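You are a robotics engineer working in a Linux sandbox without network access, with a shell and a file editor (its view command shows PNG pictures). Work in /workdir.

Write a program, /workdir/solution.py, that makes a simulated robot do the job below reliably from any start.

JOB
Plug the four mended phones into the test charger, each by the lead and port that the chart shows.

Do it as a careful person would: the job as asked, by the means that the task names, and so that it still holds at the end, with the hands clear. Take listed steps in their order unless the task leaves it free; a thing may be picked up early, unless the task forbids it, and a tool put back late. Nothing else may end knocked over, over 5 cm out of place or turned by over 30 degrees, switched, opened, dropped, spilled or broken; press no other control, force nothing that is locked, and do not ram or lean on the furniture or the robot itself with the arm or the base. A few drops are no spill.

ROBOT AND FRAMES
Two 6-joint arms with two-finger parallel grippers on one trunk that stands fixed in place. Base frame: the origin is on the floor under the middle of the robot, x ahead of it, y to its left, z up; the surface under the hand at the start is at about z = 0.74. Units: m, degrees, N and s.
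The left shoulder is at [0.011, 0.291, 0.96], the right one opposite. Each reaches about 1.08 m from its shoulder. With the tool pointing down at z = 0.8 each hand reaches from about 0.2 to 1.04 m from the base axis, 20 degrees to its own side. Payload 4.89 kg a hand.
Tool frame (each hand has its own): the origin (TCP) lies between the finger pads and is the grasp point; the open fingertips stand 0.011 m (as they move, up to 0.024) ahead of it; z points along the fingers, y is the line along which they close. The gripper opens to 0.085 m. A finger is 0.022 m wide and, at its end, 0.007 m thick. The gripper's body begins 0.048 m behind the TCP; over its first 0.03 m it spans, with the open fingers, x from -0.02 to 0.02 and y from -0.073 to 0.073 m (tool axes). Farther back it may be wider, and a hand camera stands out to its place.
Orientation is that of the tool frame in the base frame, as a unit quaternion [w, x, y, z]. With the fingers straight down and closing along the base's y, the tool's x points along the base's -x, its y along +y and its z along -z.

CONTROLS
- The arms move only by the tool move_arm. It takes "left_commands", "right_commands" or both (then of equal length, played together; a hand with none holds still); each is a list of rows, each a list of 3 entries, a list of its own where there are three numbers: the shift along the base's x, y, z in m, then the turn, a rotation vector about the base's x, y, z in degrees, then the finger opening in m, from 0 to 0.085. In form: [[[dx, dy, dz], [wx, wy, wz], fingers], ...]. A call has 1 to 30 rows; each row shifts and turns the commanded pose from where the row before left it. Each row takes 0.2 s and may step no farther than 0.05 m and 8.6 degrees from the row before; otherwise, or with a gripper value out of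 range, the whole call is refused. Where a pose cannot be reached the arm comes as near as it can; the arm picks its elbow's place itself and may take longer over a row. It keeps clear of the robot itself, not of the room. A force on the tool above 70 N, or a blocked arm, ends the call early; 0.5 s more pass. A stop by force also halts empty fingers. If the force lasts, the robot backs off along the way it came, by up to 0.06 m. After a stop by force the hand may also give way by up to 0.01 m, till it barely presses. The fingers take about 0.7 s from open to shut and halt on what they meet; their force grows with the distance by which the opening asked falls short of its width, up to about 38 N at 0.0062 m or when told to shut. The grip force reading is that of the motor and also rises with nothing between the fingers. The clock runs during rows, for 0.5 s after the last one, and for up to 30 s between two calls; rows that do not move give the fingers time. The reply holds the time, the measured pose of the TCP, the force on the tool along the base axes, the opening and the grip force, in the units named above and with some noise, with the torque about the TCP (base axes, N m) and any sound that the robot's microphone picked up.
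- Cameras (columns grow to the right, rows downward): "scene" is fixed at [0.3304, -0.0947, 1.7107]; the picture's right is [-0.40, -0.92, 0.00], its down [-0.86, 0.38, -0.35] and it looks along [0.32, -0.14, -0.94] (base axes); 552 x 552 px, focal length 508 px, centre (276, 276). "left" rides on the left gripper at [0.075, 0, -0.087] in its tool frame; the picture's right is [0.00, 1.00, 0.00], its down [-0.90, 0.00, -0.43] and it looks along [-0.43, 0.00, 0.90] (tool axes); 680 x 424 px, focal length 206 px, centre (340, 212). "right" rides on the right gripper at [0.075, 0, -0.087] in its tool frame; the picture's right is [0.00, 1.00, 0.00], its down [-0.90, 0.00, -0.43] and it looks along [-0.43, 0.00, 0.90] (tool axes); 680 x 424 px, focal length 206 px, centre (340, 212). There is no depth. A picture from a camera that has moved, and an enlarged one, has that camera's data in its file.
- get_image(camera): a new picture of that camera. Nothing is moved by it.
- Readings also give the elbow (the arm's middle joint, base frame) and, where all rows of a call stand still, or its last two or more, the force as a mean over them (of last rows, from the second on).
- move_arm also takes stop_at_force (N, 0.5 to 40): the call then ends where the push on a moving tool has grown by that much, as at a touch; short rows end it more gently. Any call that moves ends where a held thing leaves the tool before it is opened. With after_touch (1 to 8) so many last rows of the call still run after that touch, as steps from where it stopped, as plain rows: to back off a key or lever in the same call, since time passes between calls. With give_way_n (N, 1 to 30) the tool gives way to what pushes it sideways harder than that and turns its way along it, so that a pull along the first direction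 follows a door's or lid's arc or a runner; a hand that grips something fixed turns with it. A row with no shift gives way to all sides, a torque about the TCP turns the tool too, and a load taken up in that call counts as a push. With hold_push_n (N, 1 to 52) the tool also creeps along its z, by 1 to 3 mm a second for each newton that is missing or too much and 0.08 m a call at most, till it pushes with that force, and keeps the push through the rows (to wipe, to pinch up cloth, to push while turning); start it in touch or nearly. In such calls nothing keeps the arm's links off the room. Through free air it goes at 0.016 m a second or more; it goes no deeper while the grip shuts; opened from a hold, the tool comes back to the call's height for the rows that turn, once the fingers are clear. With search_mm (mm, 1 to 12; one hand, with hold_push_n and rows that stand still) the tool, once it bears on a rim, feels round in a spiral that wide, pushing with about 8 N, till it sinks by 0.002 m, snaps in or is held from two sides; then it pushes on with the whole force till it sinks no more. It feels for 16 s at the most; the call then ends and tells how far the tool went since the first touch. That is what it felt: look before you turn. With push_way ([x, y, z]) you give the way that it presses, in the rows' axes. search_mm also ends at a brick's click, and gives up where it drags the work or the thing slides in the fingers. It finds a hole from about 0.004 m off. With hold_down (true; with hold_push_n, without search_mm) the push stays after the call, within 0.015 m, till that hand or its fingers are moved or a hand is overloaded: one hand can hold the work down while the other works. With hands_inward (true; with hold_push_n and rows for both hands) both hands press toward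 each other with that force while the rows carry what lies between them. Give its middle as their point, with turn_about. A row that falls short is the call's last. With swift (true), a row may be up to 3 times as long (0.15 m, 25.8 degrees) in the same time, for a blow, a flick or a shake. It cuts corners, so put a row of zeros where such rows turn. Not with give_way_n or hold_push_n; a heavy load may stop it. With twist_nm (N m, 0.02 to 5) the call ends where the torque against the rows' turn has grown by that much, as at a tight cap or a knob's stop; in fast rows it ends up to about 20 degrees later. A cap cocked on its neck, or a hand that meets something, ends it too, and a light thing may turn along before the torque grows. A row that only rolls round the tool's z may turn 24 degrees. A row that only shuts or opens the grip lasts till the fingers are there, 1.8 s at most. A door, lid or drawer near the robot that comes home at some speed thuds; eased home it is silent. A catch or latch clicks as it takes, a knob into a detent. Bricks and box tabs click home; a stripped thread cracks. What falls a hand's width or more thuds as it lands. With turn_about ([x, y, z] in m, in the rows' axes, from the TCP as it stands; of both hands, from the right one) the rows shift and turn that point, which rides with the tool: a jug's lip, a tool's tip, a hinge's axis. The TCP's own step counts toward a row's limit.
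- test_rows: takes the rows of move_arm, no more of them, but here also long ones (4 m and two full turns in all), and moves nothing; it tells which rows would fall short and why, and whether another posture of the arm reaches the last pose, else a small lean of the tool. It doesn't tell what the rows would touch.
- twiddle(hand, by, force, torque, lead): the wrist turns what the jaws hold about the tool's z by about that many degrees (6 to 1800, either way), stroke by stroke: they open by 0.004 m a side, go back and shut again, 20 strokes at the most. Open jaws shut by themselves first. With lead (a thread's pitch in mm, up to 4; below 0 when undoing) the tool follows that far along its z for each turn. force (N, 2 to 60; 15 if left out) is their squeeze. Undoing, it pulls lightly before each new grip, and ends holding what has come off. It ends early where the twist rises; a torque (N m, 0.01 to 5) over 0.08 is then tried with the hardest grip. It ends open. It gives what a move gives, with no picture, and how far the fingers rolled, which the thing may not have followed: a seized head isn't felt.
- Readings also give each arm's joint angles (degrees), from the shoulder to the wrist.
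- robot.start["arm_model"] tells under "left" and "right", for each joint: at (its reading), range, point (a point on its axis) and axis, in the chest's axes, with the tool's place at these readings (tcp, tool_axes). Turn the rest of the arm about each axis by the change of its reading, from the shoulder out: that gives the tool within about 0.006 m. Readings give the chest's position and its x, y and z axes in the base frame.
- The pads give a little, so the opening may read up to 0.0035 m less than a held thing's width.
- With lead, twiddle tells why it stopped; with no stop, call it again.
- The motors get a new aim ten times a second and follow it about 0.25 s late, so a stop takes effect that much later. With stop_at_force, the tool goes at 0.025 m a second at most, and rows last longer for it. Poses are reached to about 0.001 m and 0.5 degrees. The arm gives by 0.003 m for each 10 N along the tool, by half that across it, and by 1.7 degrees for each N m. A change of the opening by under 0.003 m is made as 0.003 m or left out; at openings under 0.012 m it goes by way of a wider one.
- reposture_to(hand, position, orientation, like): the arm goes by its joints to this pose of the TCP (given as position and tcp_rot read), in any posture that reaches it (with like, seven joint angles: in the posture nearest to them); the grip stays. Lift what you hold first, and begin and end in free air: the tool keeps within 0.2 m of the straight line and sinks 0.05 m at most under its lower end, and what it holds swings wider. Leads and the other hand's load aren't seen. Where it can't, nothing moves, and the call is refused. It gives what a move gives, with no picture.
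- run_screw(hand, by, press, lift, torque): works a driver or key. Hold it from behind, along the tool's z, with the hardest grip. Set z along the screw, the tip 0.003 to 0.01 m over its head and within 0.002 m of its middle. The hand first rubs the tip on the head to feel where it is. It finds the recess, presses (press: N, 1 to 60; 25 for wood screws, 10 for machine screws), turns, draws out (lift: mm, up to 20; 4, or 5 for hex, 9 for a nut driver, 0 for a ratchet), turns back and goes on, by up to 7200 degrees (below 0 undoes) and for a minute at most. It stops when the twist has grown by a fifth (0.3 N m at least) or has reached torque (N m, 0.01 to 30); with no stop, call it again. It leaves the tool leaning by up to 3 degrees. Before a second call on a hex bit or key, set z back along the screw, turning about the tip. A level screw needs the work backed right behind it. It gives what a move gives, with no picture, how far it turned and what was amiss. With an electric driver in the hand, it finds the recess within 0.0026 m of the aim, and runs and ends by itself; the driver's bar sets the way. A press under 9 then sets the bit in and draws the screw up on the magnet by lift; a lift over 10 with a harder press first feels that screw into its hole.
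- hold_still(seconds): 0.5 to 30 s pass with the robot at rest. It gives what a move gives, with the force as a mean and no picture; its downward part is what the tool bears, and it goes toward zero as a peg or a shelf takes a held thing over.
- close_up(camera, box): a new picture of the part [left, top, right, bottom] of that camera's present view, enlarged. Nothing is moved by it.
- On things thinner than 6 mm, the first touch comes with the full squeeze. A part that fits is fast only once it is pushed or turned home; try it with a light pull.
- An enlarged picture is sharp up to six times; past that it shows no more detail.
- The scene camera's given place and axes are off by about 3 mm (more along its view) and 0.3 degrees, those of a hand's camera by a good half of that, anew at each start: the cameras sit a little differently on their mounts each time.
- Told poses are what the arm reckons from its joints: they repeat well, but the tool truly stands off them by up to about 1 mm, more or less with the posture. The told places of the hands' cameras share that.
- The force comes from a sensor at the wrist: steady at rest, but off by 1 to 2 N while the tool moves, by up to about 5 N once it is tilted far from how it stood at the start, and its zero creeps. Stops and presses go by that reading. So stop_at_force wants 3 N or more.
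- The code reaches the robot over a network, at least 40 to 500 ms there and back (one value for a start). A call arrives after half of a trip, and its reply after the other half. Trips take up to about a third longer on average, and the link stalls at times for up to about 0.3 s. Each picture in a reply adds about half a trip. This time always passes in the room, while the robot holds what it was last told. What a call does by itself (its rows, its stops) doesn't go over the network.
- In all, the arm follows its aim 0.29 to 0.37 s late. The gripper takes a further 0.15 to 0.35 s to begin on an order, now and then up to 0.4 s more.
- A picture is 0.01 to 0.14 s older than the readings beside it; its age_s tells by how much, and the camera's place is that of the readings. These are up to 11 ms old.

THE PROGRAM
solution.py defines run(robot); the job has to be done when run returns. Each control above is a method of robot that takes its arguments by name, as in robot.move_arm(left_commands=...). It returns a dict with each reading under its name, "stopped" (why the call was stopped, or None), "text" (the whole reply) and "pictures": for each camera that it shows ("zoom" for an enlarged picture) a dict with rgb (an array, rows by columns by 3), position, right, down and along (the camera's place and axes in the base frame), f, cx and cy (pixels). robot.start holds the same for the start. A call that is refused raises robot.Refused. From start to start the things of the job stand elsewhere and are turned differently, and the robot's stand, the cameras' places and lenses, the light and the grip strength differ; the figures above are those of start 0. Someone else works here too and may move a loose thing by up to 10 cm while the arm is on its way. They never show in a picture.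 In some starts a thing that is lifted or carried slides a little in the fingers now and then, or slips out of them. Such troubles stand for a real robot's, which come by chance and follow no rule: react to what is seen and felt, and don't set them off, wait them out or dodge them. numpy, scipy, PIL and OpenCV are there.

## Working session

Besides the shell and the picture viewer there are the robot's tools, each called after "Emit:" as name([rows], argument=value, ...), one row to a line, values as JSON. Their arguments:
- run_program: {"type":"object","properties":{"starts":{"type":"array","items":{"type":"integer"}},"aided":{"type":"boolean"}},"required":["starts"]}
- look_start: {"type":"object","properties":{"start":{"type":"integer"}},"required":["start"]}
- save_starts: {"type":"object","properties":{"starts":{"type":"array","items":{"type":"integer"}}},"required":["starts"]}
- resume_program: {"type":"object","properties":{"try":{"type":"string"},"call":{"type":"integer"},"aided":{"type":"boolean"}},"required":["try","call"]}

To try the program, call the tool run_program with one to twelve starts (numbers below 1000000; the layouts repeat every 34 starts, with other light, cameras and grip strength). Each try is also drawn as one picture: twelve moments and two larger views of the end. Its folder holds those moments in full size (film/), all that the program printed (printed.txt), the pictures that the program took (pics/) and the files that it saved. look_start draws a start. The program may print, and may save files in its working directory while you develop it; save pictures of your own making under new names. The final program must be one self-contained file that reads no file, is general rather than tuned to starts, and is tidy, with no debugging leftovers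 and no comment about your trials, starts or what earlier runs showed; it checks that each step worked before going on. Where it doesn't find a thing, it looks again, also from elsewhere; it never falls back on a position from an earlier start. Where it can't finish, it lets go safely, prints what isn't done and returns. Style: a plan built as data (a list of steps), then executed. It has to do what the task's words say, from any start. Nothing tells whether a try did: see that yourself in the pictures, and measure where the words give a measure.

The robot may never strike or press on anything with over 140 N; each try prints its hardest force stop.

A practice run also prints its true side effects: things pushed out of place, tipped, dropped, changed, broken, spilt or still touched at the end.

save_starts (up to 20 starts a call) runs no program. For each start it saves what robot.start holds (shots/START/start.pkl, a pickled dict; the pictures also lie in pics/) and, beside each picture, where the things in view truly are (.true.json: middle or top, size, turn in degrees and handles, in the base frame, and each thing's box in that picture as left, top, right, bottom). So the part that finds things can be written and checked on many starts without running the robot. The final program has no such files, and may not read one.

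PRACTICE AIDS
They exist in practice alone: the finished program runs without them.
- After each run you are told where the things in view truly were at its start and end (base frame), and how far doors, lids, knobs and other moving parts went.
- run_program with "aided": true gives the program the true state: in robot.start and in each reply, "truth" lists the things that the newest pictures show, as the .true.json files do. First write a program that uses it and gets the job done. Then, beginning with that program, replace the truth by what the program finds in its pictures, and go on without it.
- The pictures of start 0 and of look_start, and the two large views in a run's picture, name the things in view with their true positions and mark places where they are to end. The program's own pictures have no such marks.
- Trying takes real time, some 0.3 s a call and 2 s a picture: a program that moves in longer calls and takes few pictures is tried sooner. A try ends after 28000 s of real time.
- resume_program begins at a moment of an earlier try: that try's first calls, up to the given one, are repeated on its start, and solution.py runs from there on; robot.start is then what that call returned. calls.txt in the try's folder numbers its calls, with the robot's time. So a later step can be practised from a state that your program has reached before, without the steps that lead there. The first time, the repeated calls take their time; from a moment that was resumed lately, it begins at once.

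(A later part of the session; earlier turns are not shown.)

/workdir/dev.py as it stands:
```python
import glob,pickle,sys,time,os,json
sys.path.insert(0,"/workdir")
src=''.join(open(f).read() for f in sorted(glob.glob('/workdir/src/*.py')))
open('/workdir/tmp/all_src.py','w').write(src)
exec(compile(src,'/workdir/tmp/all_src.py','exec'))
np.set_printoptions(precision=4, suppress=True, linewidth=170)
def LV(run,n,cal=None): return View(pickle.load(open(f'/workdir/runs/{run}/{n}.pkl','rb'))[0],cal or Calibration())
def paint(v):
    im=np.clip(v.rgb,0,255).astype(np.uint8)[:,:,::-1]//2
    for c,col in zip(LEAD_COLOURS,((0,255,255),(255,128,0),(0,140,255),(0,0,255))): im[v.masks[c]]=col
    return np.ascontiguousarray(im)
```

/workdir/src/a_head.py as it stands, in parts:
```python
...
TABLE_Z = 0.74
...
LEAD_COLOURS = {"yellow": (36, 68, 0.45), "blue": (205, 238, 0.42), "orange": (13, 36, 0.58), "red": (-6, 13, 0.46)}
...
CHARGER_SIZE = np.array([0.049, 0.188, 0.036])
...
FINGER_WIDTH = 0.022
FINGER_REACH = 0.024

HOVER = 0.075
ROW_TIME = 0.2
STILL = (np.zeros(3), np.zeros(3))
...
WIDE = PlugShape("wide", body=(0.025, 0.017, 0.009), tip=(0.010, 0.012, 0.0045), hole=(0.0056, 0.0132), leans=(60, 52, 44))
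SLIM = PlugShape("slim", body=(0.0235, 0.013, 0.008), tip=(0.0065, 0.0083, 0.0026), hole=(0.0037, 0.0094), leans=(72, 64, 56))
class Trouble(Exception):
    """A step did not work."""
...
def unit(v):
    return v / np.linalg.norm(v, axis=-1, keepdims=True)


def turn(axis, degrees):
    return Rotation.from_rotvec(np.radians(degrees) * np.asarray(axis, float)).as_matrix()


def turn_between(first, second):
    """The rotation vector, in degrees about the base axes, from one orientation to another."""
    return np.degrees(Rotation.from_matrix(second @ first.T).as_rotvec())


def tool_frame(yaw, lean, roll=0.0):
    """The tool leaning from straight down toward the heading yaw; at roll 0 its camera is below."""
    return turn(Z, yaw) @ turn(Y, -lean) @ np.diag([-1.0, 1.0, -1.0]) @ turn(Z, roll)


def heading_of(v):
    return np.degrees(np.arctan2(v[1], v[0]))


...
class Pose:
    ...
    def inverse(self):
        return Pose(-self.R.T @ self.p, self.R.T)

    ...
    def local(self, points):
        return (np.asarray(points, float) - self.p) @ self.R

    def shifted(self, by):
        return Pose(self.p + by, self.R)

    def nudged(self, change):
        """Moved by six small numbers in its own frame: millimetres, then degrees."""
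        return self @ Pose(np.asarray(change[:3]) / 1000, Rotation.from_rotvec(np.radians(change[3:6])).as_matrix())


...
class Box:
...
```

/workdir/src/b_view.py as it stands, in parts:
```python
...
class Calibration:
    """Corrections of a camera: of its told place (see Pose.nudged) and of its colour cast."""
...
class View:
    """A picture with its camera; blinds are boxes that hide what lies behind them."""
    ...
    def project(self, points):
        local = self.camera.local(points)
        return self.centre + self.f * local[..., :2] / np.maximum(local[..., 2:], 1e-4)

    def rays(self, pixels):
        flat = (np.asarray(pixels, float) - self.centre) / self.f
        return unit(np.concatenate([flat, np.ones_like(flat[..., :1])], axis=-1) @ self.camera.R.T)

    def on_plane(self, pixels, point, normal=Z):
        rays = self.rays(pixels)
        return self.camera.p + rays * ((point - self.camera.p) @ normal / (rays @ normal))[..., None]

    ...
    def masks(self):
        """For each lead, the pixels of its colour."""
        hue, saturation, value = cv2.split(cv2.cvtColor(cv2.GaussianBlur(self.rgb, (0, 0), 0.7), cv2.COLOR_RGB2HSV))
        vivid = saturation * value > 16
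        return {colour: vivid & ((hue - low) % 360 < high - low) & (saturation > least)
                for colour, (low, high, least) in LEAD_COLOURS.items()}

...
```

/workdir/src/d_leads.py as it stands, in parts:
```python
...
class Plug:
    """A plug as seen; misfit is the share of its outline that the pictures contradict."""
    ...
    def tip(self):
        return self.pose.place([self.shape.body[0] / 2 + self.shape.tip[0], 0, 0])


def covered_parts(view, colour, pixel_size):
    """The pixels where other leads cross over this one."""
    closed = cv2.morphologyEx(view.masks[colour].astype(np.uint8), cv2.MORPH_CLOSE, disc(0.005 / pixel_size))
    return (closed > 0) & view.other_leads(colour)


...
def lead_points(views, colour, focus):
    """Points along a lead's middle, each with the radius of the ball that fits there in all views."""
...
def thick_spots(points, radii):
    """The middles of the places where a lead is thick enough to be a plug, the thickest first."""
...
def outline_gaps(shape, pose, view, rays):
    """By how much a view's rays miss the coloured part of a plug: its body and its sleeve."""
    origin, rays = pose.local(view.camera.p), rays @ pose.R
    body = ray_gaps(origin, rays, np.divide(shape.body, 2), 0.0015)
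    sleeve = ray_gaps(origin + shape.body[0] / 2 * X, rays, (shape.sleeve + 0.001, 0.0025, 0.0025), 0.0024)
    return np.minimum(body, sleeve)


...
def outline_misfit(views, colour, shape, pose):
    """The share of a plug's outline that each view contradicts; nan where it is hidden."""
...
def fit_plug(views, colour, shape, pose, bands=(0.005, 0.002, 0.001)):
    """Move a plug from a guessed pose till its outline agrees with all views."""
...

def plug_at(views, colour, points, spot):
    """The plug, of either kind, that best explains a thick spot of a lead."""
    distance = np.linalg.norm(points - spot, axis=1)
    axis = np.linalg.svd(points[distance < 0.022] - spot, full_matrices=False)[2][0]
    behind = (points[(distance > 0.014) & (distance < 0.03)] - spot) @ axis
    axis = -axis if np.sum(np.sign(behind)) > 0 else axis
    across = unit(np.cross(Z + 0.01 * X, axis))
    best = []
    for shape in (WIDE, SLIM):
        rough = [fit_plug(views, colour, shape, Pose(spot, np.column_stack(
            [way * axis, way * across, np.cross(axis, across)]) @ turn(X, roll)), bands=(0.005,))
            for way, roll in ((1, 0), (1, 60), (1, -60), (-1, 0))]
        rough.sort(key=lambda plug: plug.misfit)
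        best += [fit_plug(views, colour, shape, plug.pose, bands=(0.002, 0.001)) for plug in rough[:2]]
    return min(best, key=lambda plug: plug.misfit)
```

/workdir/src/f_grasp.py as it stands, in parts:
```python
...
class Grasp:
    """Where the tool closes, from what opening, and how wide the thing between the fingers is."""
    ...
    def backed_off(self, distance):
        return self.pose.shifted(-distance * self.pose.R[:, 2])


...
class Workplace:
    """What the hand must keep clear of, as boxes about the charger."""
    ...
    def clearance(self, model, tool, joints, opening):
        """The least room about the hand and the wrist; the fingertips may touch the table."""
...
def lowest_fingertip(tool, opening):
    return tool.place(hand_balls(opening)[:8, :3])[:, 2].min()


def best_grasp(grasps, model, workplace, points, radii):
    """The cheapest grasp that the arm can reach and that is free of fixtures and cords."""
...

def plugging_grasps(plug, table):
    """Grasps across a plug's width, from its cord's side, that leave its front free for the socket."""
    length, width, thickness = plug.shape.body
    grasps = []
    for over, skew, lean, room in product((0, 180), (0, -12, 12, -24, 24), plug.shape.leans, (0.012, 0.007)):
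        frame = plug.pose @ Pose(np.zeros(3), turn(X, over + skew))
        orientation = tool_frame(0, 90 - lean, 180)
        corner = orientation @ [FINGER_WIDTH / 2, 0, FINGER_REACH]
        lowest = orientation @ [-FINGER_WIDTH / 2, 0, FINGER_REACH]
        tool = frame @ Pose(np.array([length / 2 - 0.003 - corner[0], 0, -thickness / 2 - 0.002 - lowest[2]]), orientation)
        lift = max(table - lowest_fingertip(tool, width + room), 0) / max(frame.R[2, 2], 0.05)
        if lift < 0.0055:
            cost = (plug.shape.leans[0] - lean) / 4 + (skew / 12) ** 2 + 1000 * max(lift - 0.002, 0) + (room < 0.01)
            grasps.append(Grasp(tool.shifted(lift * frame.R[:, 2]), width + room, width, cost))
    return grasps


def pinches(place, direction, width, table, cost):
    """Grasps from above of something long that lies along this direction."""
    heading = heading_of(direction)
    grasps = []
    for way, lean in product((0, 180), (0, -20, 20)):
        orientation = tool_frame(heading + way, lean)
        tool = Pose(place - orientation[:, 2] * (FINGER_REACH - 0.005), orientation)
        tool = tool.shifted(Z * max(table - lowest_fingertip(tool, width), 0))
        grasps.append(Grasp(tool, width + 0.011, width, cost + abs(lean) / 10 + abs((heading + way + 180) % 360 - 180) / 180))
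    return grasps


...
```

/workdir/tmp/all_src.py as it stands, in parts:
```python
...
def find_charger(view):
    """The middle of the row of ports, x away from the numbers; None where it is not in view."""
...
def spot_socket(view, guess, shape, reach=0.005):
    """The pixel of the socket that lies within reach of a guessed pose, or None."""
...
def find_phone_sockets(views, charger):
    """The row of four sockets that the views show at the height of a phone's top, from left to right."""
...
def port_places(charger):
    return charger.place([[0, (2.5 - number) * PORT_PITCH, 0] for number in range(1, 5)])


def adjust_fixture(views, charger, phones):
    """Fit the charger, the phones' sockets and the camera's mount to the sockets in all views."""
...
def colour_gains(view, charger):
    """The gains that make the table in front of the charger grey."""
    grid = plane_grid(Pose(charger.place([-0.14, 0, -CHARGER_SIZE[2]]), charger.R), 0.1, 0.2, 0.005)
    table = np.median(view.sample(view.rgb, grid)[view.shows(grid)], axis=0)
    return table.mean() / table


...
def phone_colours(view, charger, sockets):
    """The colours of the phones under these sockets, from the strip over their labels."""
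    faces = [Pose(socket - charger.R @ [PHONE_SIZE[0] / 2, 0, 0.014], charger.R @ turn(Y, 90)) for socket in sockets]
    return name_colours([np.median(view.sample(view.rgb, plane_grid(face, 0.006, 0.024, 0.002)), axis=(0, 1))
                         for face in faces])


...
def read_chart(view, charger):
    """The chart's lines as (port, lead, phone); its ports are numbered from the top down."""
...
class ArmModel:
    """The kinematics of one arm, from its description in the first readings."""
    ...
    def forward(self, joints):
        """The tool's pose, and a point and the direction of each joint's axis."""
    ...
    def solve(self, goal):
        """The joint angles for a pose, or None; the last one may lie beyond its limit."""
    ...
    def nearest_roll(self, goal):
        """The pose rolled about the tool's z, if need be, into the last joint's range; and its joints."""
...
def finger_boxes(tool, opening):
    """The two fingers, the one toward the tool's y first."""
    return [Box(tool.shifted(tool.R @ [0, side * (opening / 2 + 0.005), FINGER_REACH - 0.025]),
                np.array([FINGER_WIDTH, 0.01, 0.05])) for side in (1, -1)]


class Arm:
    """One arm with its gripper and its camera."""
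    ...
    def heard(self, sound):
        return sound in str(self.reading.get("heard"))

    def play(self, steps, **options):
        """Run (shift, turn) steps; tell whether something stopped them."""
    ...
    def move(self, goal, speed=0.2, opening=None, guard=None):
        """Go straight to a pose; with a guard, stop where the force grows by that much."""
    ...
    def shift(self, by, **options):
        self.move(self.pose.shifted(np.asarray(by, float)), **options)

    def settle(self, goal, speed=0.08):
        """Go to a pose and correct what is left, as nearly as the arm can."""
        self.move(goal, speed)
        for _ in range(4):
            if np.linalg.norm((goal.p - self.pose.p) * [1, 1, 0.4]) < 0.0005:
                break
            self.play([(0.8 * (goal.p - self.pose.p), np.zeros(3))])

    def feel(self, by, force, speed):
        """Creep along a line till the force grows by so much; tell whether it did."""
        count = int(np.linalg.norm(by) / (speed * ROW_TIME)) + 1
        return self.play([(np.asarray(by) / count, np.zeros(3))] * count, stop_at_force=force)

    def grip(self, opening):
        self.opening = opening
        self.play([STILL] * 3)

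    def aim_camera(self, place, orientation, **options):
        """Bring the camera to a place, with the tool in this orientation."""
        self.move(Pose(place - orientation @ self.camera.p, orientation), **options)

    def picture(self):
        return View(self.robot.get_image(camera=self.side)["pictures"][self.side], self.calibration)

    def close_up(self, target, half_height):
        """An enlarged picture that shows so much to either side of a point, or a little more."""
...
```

View /workdir/tmp/g.png

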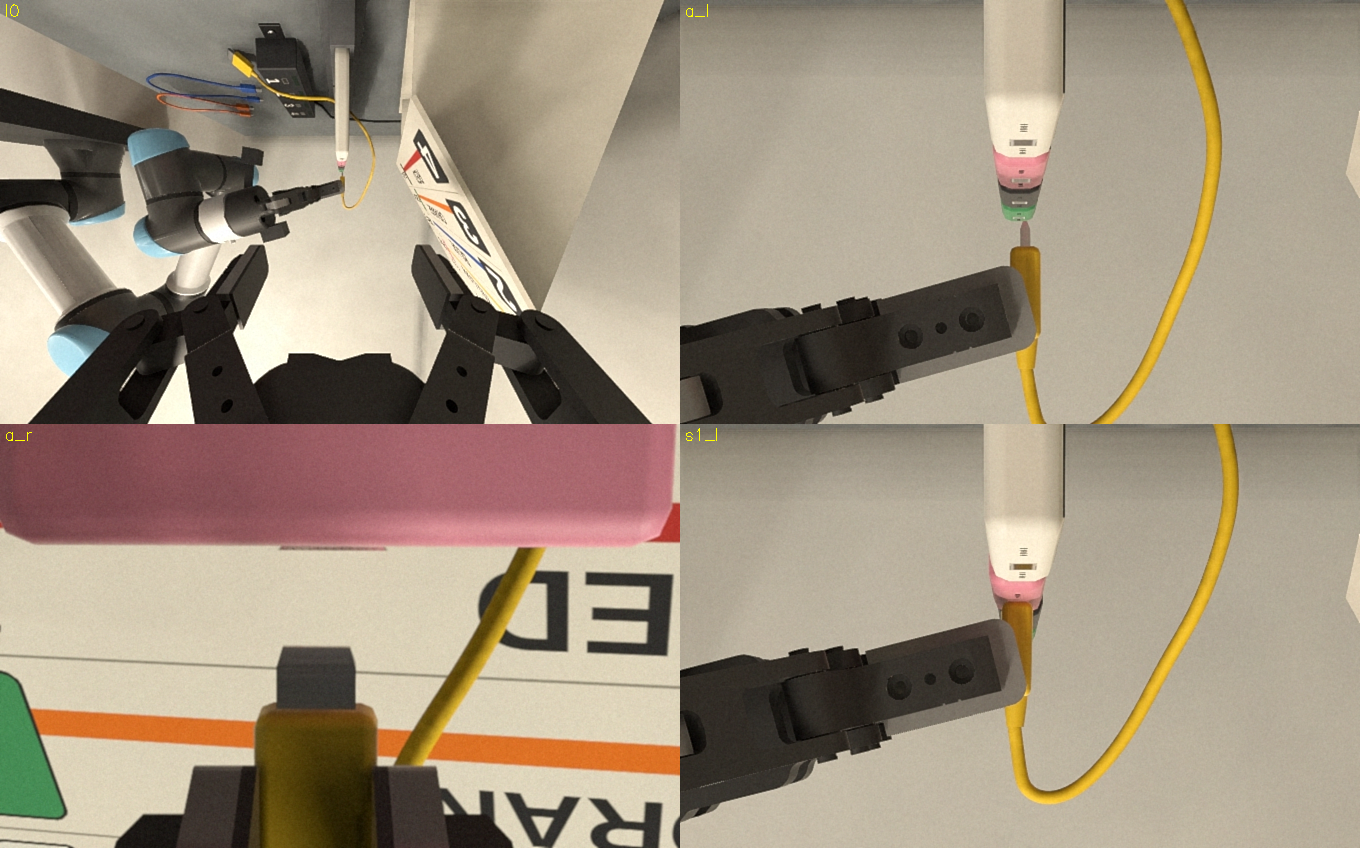

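```bash
cd /workdir && python3 - <<'EOF'
import re
s=open('src/f_grasp.py').read()
a=s.index('def plugging_grasps'); b=s.index('def pinches')
s=s[:a]+'''def hold_of(shape, lean):
    """The pose in the tool's frame of a plug that is held at this lean, its front left free."""
    length, _, thickness = shape.body
    orientation = turn(Y, -90) @ tool_frame(0, lean)
    foremost, deepest = (orientation @ [side * FINGER_WIDTH / 2, 0, FINGER_REACH] for side in (1, -1))
    return Pose(np.array([length / 2 - 0.003 - foremost[0], 0, thickness / 2 + 0.002 - deepest[2]]), orientation).inverse()


def plugging_grasps(plug, table):
    """Grasps across a plug's width, from its cord's side, that leave its front free for the socket."""
    width = plug.shape.body[1]
    grasps = []
    for over, skew, lean, room, rise in product((0, 180), (0, -12, 12, -24, 24), plug.shape.leans, (0.012, 0.007), (0, 0.003)):
        frame = plug.pose @ Pose(np.zeros(3), turn(X, over + skew))
        tool = frame @ hold_of(plug.shape, lean).inverse()
        rise = max((table - lowest_fingertip(tool, width + room)) / max(-frame.R[2, 2], 0.05), rise)
        if rise < 0.0055:
            cost = (plug.shape.leans[0] - lean) / 4 + (skew / 12) ** 2 + 1500 * max(rise - 0.002, 0) + (room < 0.01)
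            grasps.append(Grasp(tool.shifted(-rise * frame.R[:, 2]), width + room, width, cost))
    return grasps


'''+s[b:]
open('src/f_grasp.py','w').write(s)
s=open('src/d_leads.py').read()
a=s.index('def plug_at')
s=s[:a]+'''def plug_at(views, colour, shape, points, spot):
    """The plug of this shape that best explains a thick spot of a lead."""
    distance = np.linalg.norm(points - spot, axis=1)
    axis = np.linalg.svd(points[distance < 0.022] - spot, full_matrices=False)[2][0]
    behind = (points[(distance > 0.014) & (distance < 0.03)] - spot) @ axis
    axis = -axis if np.sum(np.sign(behind)) > 0 else axis
    across = unit(np.cross(Z + 0.01 * X, axis))
    rough = [fit_plug(views, colour, shape, Pose(spot, np.column_stack(
        [way * axis, way * across, np.cross(axis, across)]) @ turn(X, roll)), bands=(0.005,))
        for way, roll in ((1, 0), (1, 60), (1, -60), (-1, 0))]
    rough.sort(key=lambda plug: plug.misfit)
    return min((fit_plug(views, colour, shape, plug.pose, bands=(0.002, 0.001)) for plug in rough[:2]),
               key=lambda plug: plug.misfit)


'''
open('src/d_leads.py','w').write(s)
EOF
cat > src/g_job.py <<'EOF'
# ---------------------------------------------------------------- the job

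@dataclass
class Socket:
    """A socket's mouth; shifts tell, for each camera, how to move it so that it sees the mouth there."""
    name: str
    shape: PlugShape
    pose: Pose
    shifts: dict = field(default_factory=dict)

    def plug_pose(self, height):
        """A plug that stands on end with its tip so high over the mouth."""
        return self.pose @ Pose(Z * (height + self.shape.body[0] / 2 + self.shape.tip[0]), turn(Y, 90))

    @property
    def seated(self):
        return self.plug_pose(-self.shape.tip[0])


@dataclass
class Step:
    """Put one end of a lead into a socket; port is where the lead's wide end belongs."""
    lead: str
    socket: Socket
    port: Socket
    done: bool = False
    tries: int = 0

    def __str__(self):
        return f"the {self.lead} lead into {self.socket.name}"


@dataclass
class Survey:
    """A plug, the views that show it, and all leads as balls."""
    plug: Plug
    views: list
    own: tuple
    others: tuple

    @property
    def obstacles(self):
        points, radii = self.own
        outer = Box(self.plug.pose.shifted(-0.008 * self.plug.pose.R[:, 0]), np.add(self.plug.shape.body, [0.016, 0, 0]))
        loose = outer.distance(points) > 0.001
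        return np.vstack([points[loose], self.others[0]]), np.r_[radii[loose], self.others[1]]


class Job:
    """The right hand plugs; the left one only lends its camera."""

    def __init__(self, robot):
        self.hand, self.watcher = Arm(robot, "right"), Arm(robot, "left")
        self.charger = self.phones = self.workplace = None

    # ------------------------------------------------------------ looking about

    def near_charger(self, x, y, height):
        return self.charger.place([x, y, height - CHARGER_SIZE[2]])

    def park_watcher(self):
        self.watcher.move(Pose(np.array([0.55, 0.45, 1.1]), tool_frame(-70, 58)), opening=0.02)

    def post_watcher(self):
        """Bring the left camera to where it looks along the rows of sockets."""
        self.watcher.aim_camera(self.near_charger(0.055, 0.33, 0.29), self.charger.R @ tool_frame(-70, 58))

    def rise(self):
        """Lift the hand over the phones and their cords."""
        if self.hand.pose.p[2] < TABLE_Z + TRAVEL_HEIGHT - 0.01:
            self.hand.shift(Z * (TABLE_Z + TRAVEL_HEIGHT - self.hand.pose.p[2]))

    def look_from(self, place, target, half_height):
        lean = np.degrees(np.arctan2(target[0] - place[0], place[2] - target[2]))
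        self.hand.aim_camera(place, tool_frame(0, lean), opening=0.085)
        return self.hand.close_up(target, half_height)

    def find_fixture(self):
        """Find the charger and the phones' sockets, and how the right camera sits on its mount."""
        for place in SEARCH_PLACES:
            self.hand.move(Pose(np.array(place), tool_frame(0, 0)), opening=0.085)
            view = self.hand.picture()
            charger = find_charger(view)
            note("charger", charger and charger.p)  #dbg
            if charger is None:
                continue
            self.hand.calibration.gains = self.hand.calibration.gains * colour_gains(view, charger)
            target, views = charger.place([0.045, 0, 0.06]), []
            for lean, roll in ((10, -70), (12, 0), (10, 70), (25, 140), (35, 0)):
                orientation = tool_frame(0, lean, roll)
                self.hand.aim_camera(target - orientation @ [-0.027, 0, 0.27], orientation)
                views.append(self.hand.close_up(target, 0.14))
            fixture = adjust_fixture(views, charger, find_phone_sockets(views, charger))
            note("fixture", fixture and (fixture[0].p, heading_of(fixture[0].R[:, 0]), fixture[1], fixture[2]))  #dbg
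            colours = fixture and phone_colours(views[-1], *fixture[:2])
            if colours:
                self.charger, places, self.hand.calibration.mount = fixture
                self.phones = dict(zip(colours, places))
                self.workplace = Workplace(self.charger, places)
                return
        raise Trouble("the charger and the phones were not found")

    def find_chart(self):
        for y, height in ((0.05, 0.32), (-0.05, 0.3), (0.12, 0.36), (0.0, 0.4)):
            self.hand.aim_camera(self.near_charger(-0.22, y, height), tool_frame(0, 62))
            chart = read_chart(self.hand.close_up(self.near_charger(0.22, y + 0.04, 0.18), 0.24), self.charger)
            note("chart", chart)  #dbg
            if chart:
                return chart
        raise Trouble("the chart could not be read")

    def make_plan(self):
        """Two steps for each line of the chart."""
        self.park_watcher()
        self.find_fixture()
        plan = []
        for number, lead, colour in self.find_chart():
            port = Socket(f"port {number}", WIDE, Pose(port_places(self.charger)[number - 1], self.charger.R))
            phone = Socket(f"the {colour} phone", SLIM, Pose(self.phones[colour], self.charger.R))
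            plan += [Step(lead, port, port), Step(lead, phone, port)]
        return plan

    def sight(self, arm, socket):
        """Note where a camera, as it stands now, sees a socket."""
        view = arm.close_up(socket.pose.p, 0.03)
        pixel = spot_socket(view, socket.pose, socket.shape)
        if pixel is not None:
            ray = view.rays(pixel)
            socket.shifts[arm.side] = socket.pose.p - view.camera.p - ray * ((socket.pose.p - view.camera.p) @ ray)
        note("sight", arm.side, socket.name, pixel is not None and 1000 * socket.shifts[arm.side])  #dbg

    def sight_sockets(self, sockets):
        """See each socket with both cameras, from where they will see its plug."""
        self.post_watcher()
        view = self.watcher.picture()
        self.watcher.calibration.gains = self.watcher.calibration.gains * colour_gains(view, self.charger)
        for socket in sockets:
            self.sight(self.watcher, socket)
        self.park_watcher()
        for socket in sorted(sockets, key=lambda socket: (-socket.pose.p[2].round(2), socket.pose.p[1])):
            over = socket.plug_pose(0.07) @ hold_of(socket.shape, socket.shape.leans[0]).inverse()
            if abs(over.p[2] - self.hand.pose.p[2]) > 0.02:
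                self.hand.move(Pose(np.r_[over.p[:2], self.hand.pose.p[2]], over.R), opening=0.03)
            self.hand.move(over)
            self.sight(self.hand, socket)
        self.hand.shift(-0.05 * self.charger.R[:, 0])
        self.rise()

    def near_view(self, arm, socket, target):
        """A close view of a plug at a socket, true to where that camera saw the socket."""
        view = arm.close_up(target, 0.035)
        view.camera = view.camera.shifted(socket.shifts.get(arm.side, 0))
        if arm is self.watcher:
            view.blinds = finger_boxes(self.hand.pose, self.hand.width)[:1]
        return view

    # ------------------------------------------------------------ finding a plug

    def on_bench(self, points):
        """Which points lie where a lead can lie, and not on the chart or the things aside."""
        x, y, _ = np.moveaxis(self.charger.local(points), -1, 0)
        return (x < 0.13) & (x > -0.4) & (y < 0.29) & (y > -0.45)

    def overview(self):
        self.rise()
        return self.look_from(self.near_charger(-0.14, 0, 0.42), self.near_charger(-0.1, 0, 0), 0.2)

    def bench_places(self, view, mask):
        places = view.on_plane(np.argwhere(mask)[:, ::-1], self.workplace.table * Z)
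        return places[self.on_bench(places)]

    def next_step(self, plan, overview):
        """The rest of a lead that is begun, else the wide end of the lead that lies uppermost."""
        def burden(step):
            pixel_size = overview.pixel_size(self.near_charger(-0.1, 0, 0))
            covered = len(self.bench_places(overview, covered_parts(overview, step.lead, pixel_size)))
            return step.tries // 3, step.socket.shape is WIDE, round(covered * pixel_size ** 2 / 4e-5), -step.port.pose.p[1]

        plugged = [step.socket for step in plan if step.done]
        ready = [step for step in plan if not step.done and step.tries < MOST_TRIES
                 and (step.socket is step.port or any(step.port is socket for socket in plugged))]
        note("burdens", [(step.lead, burden(step)[:3]) for step in ready])  #dbg
        return min(ready, key=burden, default=None)

    def survey(self, step, overview):
        """Look at a lead from three sides and find the plug for a step."""
        places = self.bench_places(overview, overview.masks[step.lead])
        if len(places) < 30:
            raise Trouble("the lead is not to be seen")
        low, high = np.percentile(places, [1, 99], axis=0)
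        focus, half = (low + high) / 2, np.clip(((high - low) / [2, 3, 1]).max() + 0.03, 0.1, 0.2)
        middle = np.clip(self.charger.local(focus)[1], -0.05, 0.08)
        views = [self.look_from(self.near_charger(x, middle + y, 0.35), focus, half)
                 for x, y in SURVEY_PLACES[step.tries % len(SURVEY_PLACES)]]
        balls = {}
        for lead in LEAD_COLOURS:
            points, radii = lead_points(views, lead, focus)
            balls[lead] = points[self.on_bench(points)], radii[self.on_bench(points)]
        own, shape = balls.pop(step.lead), step.socket.shape
        keep("survey", (step.lead, shape.name, views, focus))  #dbg
        plugs = []
        for spot in thick_spots(*own)[:4]:
            if shape is SLIM and np.linalg.norm(spot - step.port.seated.p) < 0.02:
                continue
            plug = plug_at(views, step.lead, shape, own[0], spot)
            rival = plug_at(views, step.lead, SLIM, own[0], spot).misfit if shape is WIDE else 1.0
            note("  spot", spot, round(plug.misfit, 2), round(rival, 2), tell(plug))  #dbg
            if plug.misfit < min(rival, 0.35):
                plugs.append(plug)
        if not plugs:
            raise Trouble("its plug is not to be seen")
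        others = tuple(np.concatenate(part) for part in zip(*balls.values()))
        return Survey(min(plugs, key=lambda plug: plug.misfit), views, own, others)

    # ------------------------------------------------------------ taking and laying down

    def hover_over(self, grasp):
        hover = grasp.backed_off(HOVER)
        self.hand.move(Pose(np.r_[hover.p[:2], TABLE_Z + TRAVEL_HEIGHT], hover.R), opening=grasp.opening)
        self.hand.move(hover)

    def close_on(self, grasp):
        """Go down gently about a thing, and shut the fingers."""
        self.hand.move(grasp.backed_off(0.02), speed=0.12, opening=grasp.opening)
        low = lowest_fingertip(grasp.pose, grasp.opening) < self.workplace.table + 0.001
        if self.hand.feel(grasp.pose.p - self.hand.pose.p - 0.002 * low * Z, 4, 0.008):
            if self.hand.pose.p[2] > grasp.pose.p[2] + 0.003:
                note("  early", self.hand.pose.p - grasp.pose.p)  #dbg
                raise Trouble("the fingers came down on something")
            self.hand.play([(0.0006 * Z, np.zeros(3))])
        self.hand.grip(0.0)
        note("  closed", self.hand.width, 1000 * (self.hand.pose.p - grasp.pose.p))  #dbg
        if abs(self.hand.width - grasp.width) > 0.0022:
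            raise Trouble("the fingers did not get what they were to take")

    def let_go(self):
        """Open a little and draw the fingers back along themselves."""
        self.hand.grip(min(self.hand.width + 0.01, 0.085))
        self.hand.shift(-0.05 * self.hand.pose.R[:, 2], speed=0.08)

    def take(self, step, survey, grasp):
        """Take a plug, if it still lies there; give its pose in the tool's frame."""
        plug = survey.plug
        self.hover_over(grasp)
        view = self.hand.close_up(plug.pose.p, 0.04)
        again = fit_plug(survey.views + [view], step.lead, plug.shape, plug.pose, bands=(0.002, 0.001))
        misfit = outline_misfit([view], step.lead, plug.shape, again.pose)[0]
        show("hover", [view], step.lead, again); note("  hover", round(misfit, 2), tell(again))  #dbg
        if misfit > 0.35:
            raise Trouble("the plug no longer lies where it was seen")
        grasp.pose = grasp.pose.shifted(again.pose.p - plug.pose.p)
        try:
            self.close_on(grasp)
        except Trouble:
            self.let_go()
            raise
        hold = self.hand.pose.inverse() @ again.pose
        across = unit(Y - hold.R[:, 0] * hold.R[1, 0])
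        return Pose(hold.p * [1, 0, 1], np.column_stack([np.cross(Y, np.cross(hold.R[:, 0], Y)) / np.linalg.norm(hold.R[[0, 2], 0]), Y, unit(np.cross(hold.R[:, 0], Y))]))

    def check_grip(self, shape):
        if abs(self.hand.width - shape.body[1]) > 0.003:
            raise Trouble("the plug slipped out of the fingers")

    def way_to_socket(self, step, hold):
        """The tool's poses from over a taken plug to over its socket."""
        over = step.socket.plug_pose(INSPECTION_HEIGHT) @ hold.inverse()
        start, table = self.hand.pose, self.workplace.table

        def at(x, y, height, orientation):
            return Pose(np.r_[step.socket.pose.place([x, y, 0])[:2], table + height], orientation)

        if step.socket is step.port:
            return [start.shifted(0.12 * Z), at(-0.19, 0.05, TRAVEL_HEIGHT, start.R), at(-0.19, 0.05, TRAVEL_HEIGHT, over.R),
                    at(-0.19, 0.05, over.p[2] - table, over.R), over]
        between = step.socket.pose.local(step.port.pose.p)[1] / 2
        return [start.shifted(0.06 * Z), at(-0.14, between, 0.18, start.R), at(-0.14, between, 0.2, over.R),
                at(-0.07, 0, over.p[2] - table, over.R), over]

    # ------------------------------------------------------------ plugging

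    def inspect(self, step, hold):
        """How the plug sits in the fingers, by both cameras."""
        tool, shape = self.hand.pose, step.socket.shape
        guess = tool @ hold
        views = [self.near_view(arm, step.socket, guess.p) for arm in (self.hand, self.watcher)]
        keep("inspect", (step.lead, shape.name, views, guess, tool))  #dbg
        plug = fit_plug(views, step.lead, shape, guess)
        if plug.misfit > 0.15:
            plug = min([plug] + [fit_plug(views, step.lead, shape, guess.nudged([slide, 0, 0, 0, pitch, 0]))
                                 for slide, pitch in product((-5, 0, 5), (-25, 0, 25))], key=lambda plug: plug.misfit)
        show("inspect", views, step.lead, plug); note("  inspect", round(plug.misfit, 2), 1000 * guess.local(plug.pose.p), turn_between(guess.R, plug.pose.R).round(1), tell(plug))  #dbg
        if plug.misfit > 0.4:
            raise Trouble("the plug is not to be seen in the fingers")
        return tool.inverse() @ plug.pose

    def line_up(self, step, hold):
        """Stand the plug upright over its socket; give its pose in the tool's frame."""
        for _ in range(3):
            self.check_grip(step.socket.shape)
            hold = self.inspect(step, hold)
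            home = step.socket.seated @ hold.inverse()
            joints = self.hand.model.solve(home)
            if joints is None or self.workplace.clearance(self.hand.model, home, joints, self.hand.width) < -0.003:
                note("  askew", joints is not None and self.workplace.clearance(self.hand.model, home, joints, self.hand.width))  #dbg
                raise Trouble("the plug sits askew in the fingers")
            over = step.socket.plug_pose(INSPECTION_HEIGHT) @ hold.inverse()
            if np.linalg.norm(turn_between(self.hand.pose.R, over.R)) < 5:
                break
            self.hand.move(over, speed=0.08)
        return hold

    def depth(self, socket, hold):
        """How far the held plug's tip is below a socket's mouth."""
        return socket.plug_pose(0).p[2] - (self.hand.pose @ hold).p[2]

    def push(self, socket, hold, force):
        """Push the plug down; tell whether it snapped home."""
        self.hand.feel(-Z * (socket.shape.tip[0] - self.depth(socket, hold) + force / 1200), force, 0.006)
        note("  push", force, 1000 * socket.plug_pose(0).local((self.hand.pose @ hold).p), self.hand.reading["right_wrist_force"], self.hand.width)  #dbg
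        return self.hand.heard("snap")

    def push_home(self, step, hold):
        """Try the socket's middle, then places about it, till the plug goes in."""
        socket = step.socket
        for count, offset in enumerate(PROBES):
            if count % 3 == 0:
                hold = self.line_up(step, hold)
            self.hand.settle(socket.plug_pose(0.003).shifted(socket.pose.R @ [*offset, 0]) @ hold.inverse())
            if self.push(socket, hold, 20):
                return
            if self.depth(socket, hold) > 0.003:
                self.push(socket, hold, 32)
                return
            self.hand.move(socket.plug_pose(INSPECTION_HEIGHT if count % 3 == 2 else 0.003) @ hold.inverse(), speed=0.05)
        raise Trouble("the plug does not go in")

    def is_seated(self, step):
        socket = step.socket
        views = [self.near_view(arm, socket, socket.seated.p) for arm in (self.hand, self.watcher)]
        plug = fit_plug(views, step.lead, socket.shape, socket.seated, bands=(0.003, 0.001))
        show("seated", views, step.lead, plug); note("  seated", round(plug.misfit, 2), 1000 * socket.seated.local(plug.pose.p))  #dbg
        return plug.misfit < 0.4 and np.linalg.norm(plug.pose.p - socket.seated.p) < 0.003

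    def plug_in(self, step, overview):
        survey = self.survey(step, overview)
        show("survey", survey.views, step.lead, survey.plug)  #dbg
        grasp = best_grasp(plugging_grasps(survey.plug, self.workplace.table), self.hand.model, self.workplace, *survey.obstacles)
        note("  grasp", grasp and (round(grasp.cost, 1), grasp.opening))  #dbg
        if grasp is None:
            raise Trouble("the plug cannot be taken as it lies")
        hold = self.take(step, survey, grasp)
        way = [self.hand.pose.shifted(0.002 * Z)]
        try:
            for pose in self.way_to_socket(step, hold):
                self.hand.move(pose, speed=0.12)
                way.append(pose)
                self.check_grip(step.socket.shape)
            self.post_watcher()
            self.push_home(step, hold)
        except Trouble:
            self.park_watcher()
            for pose in reversed(way):
                self.hand.move(pose, speed=0.12)
            self.let_go()
            raise
        self.let_go()
        step.done = self.is_seated(step)
        self.park_watcher()
        self.hand.shift(-0.08 * self.charger.R[:, 0])

    def carry_out(self, plan):
        self.sight_sockets([step.socket for step in plan])
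        while True:
            overview = self.overview()
            step = self.next_step(plan, overview)
            if step is None:
                return
            note("STEP", step, step.tries, clock(self.hand))  #dbg
            try:
                self.plug_in(step, overview)
            except Trouble as trouble:
                print(f"{step}: {trouble}")
                note("  TROUBLE", trouble)  #dbg
            step.tries += 1


def run(robot):
    robot = watched(robot)  #dbg
    job = Job(robot)
    try:
        plan = job.make_plan()
        job.carry_out(plan)
    except Trouble as trouble:
        print(f"Not done: {trouble}.")
        return
    for step in plan:
        if not step.done:
            print(f"Not done: {step}.")
EOF
python3 - <<'EOF'
s=open('/workdir/src/a_head.py').read()
s=s.replace('''HOVER = 0.075
''','''# Places of the tool from which to look for the charger.
SEARCH_PLACES = ((0.72, -0.21, 1.06), (0.64, -0.1, 1.1), (0.66, -0.3, 1.1), (0.75, -0.15, 1.12))
# Sets of places, from the charger, from which to look at a lead.
SURVEY_PLACES = (((-0.12, 0.16), (-0.3, 0.0), (-0.12, -0.16)), ((-0.22, 0.14), (-0.07, 0.0), (-0.22, -0.14)),
                 ((-0.08, 0.1), (-0.28, 0.1), (-0.16, -0.15)))
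# Places about a socket's middle at which to try a plug.
PROBES = 0.001 * np.array([(0, 0), (0.9, 0), (-0.9, 0), (0, 0), (0, 0.9), (0, -0.9), (0, 0), (1.7, 0), (-1.7, 0)])
MOST_TRIES = 3

HOVER = 0.075
TRAVEL_HEIGHT = 0.25
INSPECTION_HEIGHT = 0.025
''')
open('/workdir/src/a_head.py','w').write(s)
EOF
cat > dbg.py <<'EOF'

# ---- debug helpers
import pickle, time as _time
np.set_printoptions(precision=4, suppress=True, linewidth=200)
_D = {"n": 0, "truth": {}}
def note(*a):
    with open("log.txt", "a") as f: print(*a, file=f)
def clock(arm): return arm.reading["time"], round(_time.process_time()), _D.get("calls")
def _slim(o):
    if isinstance(o, View):
        return dict(view=True, rgb=np.clip(o.rgb, 0, 255).astype(np.uint8), cam=(o.camera.p, o.camera.R), f=o.f, centre=o.centre,
                    blinds=[(b.pose.p, b.pose.R, b.size) for b in o.blinds])
    if isinstance(o, Pose): return dict(pose=True, p=o.p, R=o.R)
    if isinstance(o, (list, tuple)): return [_slim(x) for x in o]
    return o
def keep(name, obj):
    _D["n"] += 1
    pickle.dump((_slim(obj), dict(_D["truth"])), open(f"k{_D['n']:03d}_{name}.pkl", "wb")); note("  kept", _D["n"], name)
def tell(plug):
    R = plug.pose.R
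    s = f"{plug.shape.name} p{plug.pose.p} head {heading_of(R[:,0]):.0f} pitch {np.degrees(np.arcsin(R[2,0])):.0f} roll {np.degrees(np.arcsin(abs(R[2,1]))):.0f}"
    ts = [t for n, t in _D["truth"].items() if n.endswith("plug")]
    if ts:
        t = min(ts, key=lambda t: np.linalg.norm(np.array(t["centre"]) - plug.pose.p))
        c = plug.pose.place([0.001 if plug.shape is WIDE else -0.00075, 0, 0])
        s += f" | {t['name']} err {(1000*(c-t['centre'])).round(1)}"
    return s
def draw(view, colour, plug, size=300):
    im = np.ascontiguousarray(np.clip(view.rgb, 0, 255).astype(np.uint8)[:, :, ::-1])
    c = view.project(plug.pose.p); h = 0.04 / view.pixel_size(plug.pose.p); k = size / (2 * h)
    M = np.array([[k, 0, size / 2 - k * c[0]], [0, k, size / 2 - k * c[1]]])
    im = cv2.warpAffine(im, M, (size, size), flags=cv2.INTER_CUBIC)
    px = np.stack(np.meshgrid(np.arange(size), np.arange(size)), -1).reshape(-1, 2)
    g = outline_gaps(plug.shape, plug.pose, view, view.rays((px - size / 2) / k + c)).reshape(size, size)
    cs, _ = cv2.findContours((g < 0).astype(np.uint8), cv2.RETR_LIST, cv2.CHAIN_APPROX_NONE)
    cv2.drawContours(im, cs, -1, (0, 255, 0), 1)
    cv2.circle(im, tuple(((view.project(plug.tip) - c) * k + size / 2).astype(int).tolist()), 2, (255, 0, 255), -1)
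    return im
def show(name, views, colour, plug):
    _D["n"] += 1
    cv2.imwrite(f"s{_D['n']:03d}_{name}.png", np.hstack([draw(v, colour, plug) for v in views]))
class watched:
    def __init__(s, robot): s._r = robot; s.start = robot.start; s.Refused = robot.Refused; s._see(robot.start); _D["calls"] = 0
    def _see(s, r):
        t = r.get("truth")
        if t:
            for x in (t if isinstance(t, list) else t["things"]): _D["truth"][x["name"]] = x
        return r
    def __getattr__(s, n):
        def call(**k):
            _D["calls"] += 1
            return s._see(getattr(s._r, n)(**k))
        return call
EOF
cat > build.py <<'EOF'
import glob,sys
src=''.join(open(f).read() for f in sorted(glob.glob('/workdir/src/*.py')))
if 'final' in sys.argv:
    src=''.join(l for l in src.splitlines(True) if not l.rstrip().endswith('#dbg'))
else:
    src+=open('/workdir/dbg.py').read()
    for f in sys.argv[1:]: src+=open(f).read()
compile(src,'solution.py','exec')
open('/workdir/solution.py','w').write(src)
print(len(src.splitlines()),'lines')
EOF
cat >> dev.py <<'EOF'
exec(open('/workdir/dbg.py').read())
def note(*a): print(*a)
def _fat(o):
    if isinstance(o,dict) and o.get('view'):
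        v=View.__new__(View); v.rgb=o['rgb'].astype(np.float32); v.camera=v.told=Pose(*o['cam']); v.f=o['f']; v.centre=o['centre']; v.blinds=[Box(Pose(p,R),s) for p,R,s in o['blinds']]; return v
    if isinstance(o,dict) and o.get('pose'): return Pose(o['p'],o['R'])
    if isinstance(o,list): return [_fat(x) for x in o]
    return o
def K(f):
    o,t=pickle.load(open(f,'rb')); _D['truth']=t; return _fat(o)
SH={'wide':WIDE,'slim':SLIM}
EOF
sed -i '/self._labels = None/d' src/b_view.py
python3 - <<'EOF'
s=open('/workdir/src/g_job.py').read()
a=s.index("        across = unit(Y - hold.R"); b=s.index("    def check_grip")
s=s[:a]+'''        along = unit(hold.R[:, 0] * [1, 0, 1])
        return Pose(hold.p * [1, 0, 1], np.column_stack([along, Y, np.cross(along, Y)]))

'''+s[b:]
open('/workdir/src/g_job.py','w').write(s)
EOF
python3 build.py; cat > tmp/t5.py <<'EOF'
exec(open('/workdir/dev.py').read())
s=Socket('a',SLIM,Pose(np.array([.8,0,.886]),np.eye(3)))
t=s.plug_pose(0)@hold_of(SLIM,72).inverse(); print(t.p,turn_between(t.R,tool_frame(0,72)), lowest_fingertip(t,.013))
pl=Plug(WIDE,Pose(np.array([.63,-.09,.7445]),turn(Z,20)),0)
g=plugging_grasps(pl,.74); print(len(g)); g.sort(key=lambda g:g.cost); print(g[0].pose.p,g[0].cost,turn_between(g[0].pose.R,tool_frame(20,30,180)),lowest_fingertip(g[0].pose,g[0].opening))
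C=pickle.load(open('tmp/cals.pkl','rb'))
run='008_start1'; cal=Calibration(*C[run]); vs=[LV(run,f'cal{k}',cal) for k in range(5)]
_D['truth']={t['name']:t for t in pickle.load(open(f'runs/{run}/truth0.pkl','rb'))}
c=pickle.load(open(f'runs/{run}/C.pkl','rb'))
vs=[LV(run,'over2',cal),vs[1],vs[0],vs[3]]
for col in LEAD_COLOURS:
    t0=time.time(); P,r=lead_points(vs,col,c+[-.1,0,-.036]); sp=thick_spots(P,r); print(col,len(P),len(sp),time.time()-t0)
    for x in sp[:3]:
        for sh in (WIDE,SLIM):
            t0=time.time(); p=plug_at(vs,col,sh,P,x); print('  ',round(p.misfit,2),tell(p),round(time.time()-t0,1))
EOF
python3 tmp/t5.py
```

```text
1304 lines
[0.7798 0.     0.9134] [0. 0. 0.] 0.8955
16
[ 0.6187 -0.0941  0.7247] 0.0 [169.1447  61.5636  -0.    ] 0.7400000000000001
yellow 0 0 0.21781039237976074
blue 0 0 0.04799771308898926
orange 0 0 0.04914999008178711
red 0 0 0.07849860191345215
```

```bash
cd /workdir && python3 - <<'EOF'
s=open('/workdir/src/f_grasp.py').read()
s=s.replace('''        rise = max((table - lowest_fingertip(tool, width + room)) / max(-frame.R[2, 2], 0.05), rise)
        if rise < 0.0055:''','''        upright = -frame.R[2, 2]
        if upright < 0.3:
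            continue
        rise = max((table - lowest_fingertip(tool, width + room)) / upright, rise)
        if rise < 0.0055:''')
open('/workdir/src/f_grasp.py','w').write(s)
EOF
python3 build.py
```

```text
1307 lines
```

Emit:
run_program(starts=[0,1], aided=true)

```text
start 0: the simulator could not run this start; take another

start 1: the simulator could not run this start; take another
```

```bash
cd /workdir; ls -lt runs | head -5; ls -la runs/012* 2>/dev/null; cat runs/012*/printed.txt runs/012*/log.txt 2>/dev/null | head -50; free -m; python3 -c "
import importlib.util
s=importlib.util.spec_from_file_location('sol','/workdir/solution.py'); m=importlib.util.module_from_spec(s); s.loader.exec_module(m); print('import ok')"
```

```text
total 88
drwxr-xr-x 4 agent agent 4096 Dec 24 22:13 012_start0
drwxr-xr-x 4 agent agent 4096 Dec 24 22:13 012_start1
drwxr-xr-x 4 agent agent 4096 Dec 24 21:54 011_start0
drwxr-xr-x 4 agent agent 4096 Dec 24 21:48 010_start0
runs/012_start0:
total 76
drwxr-xr-x  4 agent agent  4096 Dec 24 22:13 .
drwxr-xr-x 24 agent agent  4096 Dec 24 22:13 ..
drwxr-xr-x  2 agent agent  4096 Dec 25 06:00 .link
drwxr-xr-x  2 agent agent  4096 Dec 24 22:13 pics
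-rw-r--r--  1 agent agent     0 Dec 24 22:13 printed.txt
-rw-r--r--  1 agent agent 61267 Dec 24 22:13 solution.py

runs/012_start1:
total 76
drwxr-xr-x  4 agent agent  4096 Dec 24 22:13 .
drwxr-xr-x 24 agent agent  4096 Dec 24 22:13 ..
drwxr-xr-x  2 agent agent  4096 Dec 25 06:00 .link
drwxr-xr-x  2 agent agent  4096 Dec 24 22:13 pics
-rw-r--r--  1 agent agent     0 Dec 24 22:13 printed.txt
-rw-r--r--  1 agent agent 61267 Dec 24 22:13 solution.py
               total        used        free      shared  buff/cache   available
Mem:            3984         238        3818          13         104        3746
Swap:              0           0           0
import ok
```

```bash
cd /workdir && ls -la runs/012_start0/.link runs/012_start0/pics; cat > tmp/t6.py <<'EOF'
exec(open('/workdir/dev.py').read())
import faulthandler; faulthandler.dump_traceback_later(8,exit=True)
class Fake:
    class Refused(Exception): pass
    start=pickle.load(open('/workdir/shots/0/start.pkl','rb'))
    def move_arm(s,**k): print('move_arm called',len(list(k.values())[0])); raise SystemExit
j=Job(Fake()); w=j.watcher
goal=Pose(np.array([0.55,0.45,1.1]),tool_frame(-70,58))
print('joints',w.joints,'limits',w.model.limits.tolist())
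print('solve',w.model.solve(goal),'clipped',w.model.nearest_roll(goal)[1])
print('model vs told',turn_between(w.model.forward(w.joints)[0].R,w.pose.R),flush=True)
j.park_watcher()
EOF
timeout 60 python3 tmp/t6.py
```

```text
runs/012_start0/.link:
total 24
drwxr-xr-x 2 agent agent 4096 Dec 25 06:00 .
drwxr-xr-x 4 agent agent 4096 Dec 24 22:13 ..
-rw-r--r-- 1 agent agent 5507 Jan  1  1970 answer0
-rw-r--r-- 1 agent agent    4 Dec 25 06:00 end
-rw-r--r-- 1 agent agent    5 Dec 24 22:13 pid
-rw-r--r-- 1 agent agent    0 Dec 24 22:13 up

runs/012_start0/pics:
total 1340
drwxr-xr-x 2 agent agent   4096 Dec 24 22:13 .
drwxr-xr-x 4 agent agent   4096 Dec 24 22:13 ..
-rw-r--r-- 1 agent agent    196 Jan  1  1970 000_left.json
-rw-r--r-- 1 agent agent 457011 Jan  1  1970 000_left.png
-rw-r--r-- 1 agent agent    196 Jan  1  1970 000_right.json
-rw-r--r-- 1 agent agent 450409 Jan  1  1970 000_right.png
-rw-r--r-- 1 agent agent    200 Jan  1  1970 000_scene.json
-rw-r--r-- 1 agent agent 438654 Jan  1  1970 000_scene.png
joints [ 20.9  26.8  75.7 102.4  90.   20.9] limits [[-170.0, 170.0], [-95.0, 112.0], [2.0, 164.0], [-66.0, 273.0], [-170.0, 170.0], [-175.0, 175.0]]
solve [-44.3143  -0.7838 105.8083  71.6057  39.404  130.5076] clipped [-44.3143  -0.7838 105.8083  71.6057  39.404  130.5076]
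model vs told [-0.0391 -0.1028  0.083 ]Timeout (0:00:08)!
Thread 0x00007f526673b780 (most recent call first):
  <invalid frame>
```

```bash
cd /workdir && cat > tmp/t7.py <<'EOF'
exec(open('/workdir/dev.py').read())
st=pickle.load(open('/workdir/shots/0/start.pkl','rb')); m=ArmModel(st,'left')
goal=Pose(np.array([0.55,0.45,1.1]),tool_frame(-70,58))
q=m.solve(goal); t=m.forward(q)[0]; print(q,t.p,t.R[:,2],goal.R[:,2],turn_between(t.R,goal.R))
print(st['arm_model']['left']['axis'], st['arm_model']['right']['axis'])
EOF
timeout 60 python3 tmp/t7.py; grep -n "while" src/*.py; cat runs/011_start0/calls.txt | head -3
```

```text
[-44.3143  -0.7838 105.8083  71.6057  39.404  130.5076] [0.5499 0.4501 1.1   ] [ 0.2899 -0.797  -0.5298] [ 0.29   -0.7969 -0.5299] [-28.696   78.8875  52.4527]
[[0.0, 0.0, -1.0], [0.3567, 0.9342, 0.0], [0.0, 0.0, 0.0], [0.3567, 0.9342, 0.0], [-0.3567, -0.9342, 0.0], [0.9342, -0.3567, 0.0], [0.0, 0.0, 1.0]] [[0.0, 0.0, 1.0], [0.3065, 0.9519, 0.0], [0.0, 0.0, 0.0], [0.3065, 0.9519, 0.0], [-0.3065, -0.9519, 0.0], [-0.9519, 0.3065, 0.0001], [-0.0003, -0.0008, -1.0]]
src/e_arm.py:111:        while True:
src/g_job.py:374:        while True:
1 6.1 s move_arm
2 9.8 s move_arm
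3 16.1 s move_arm
```

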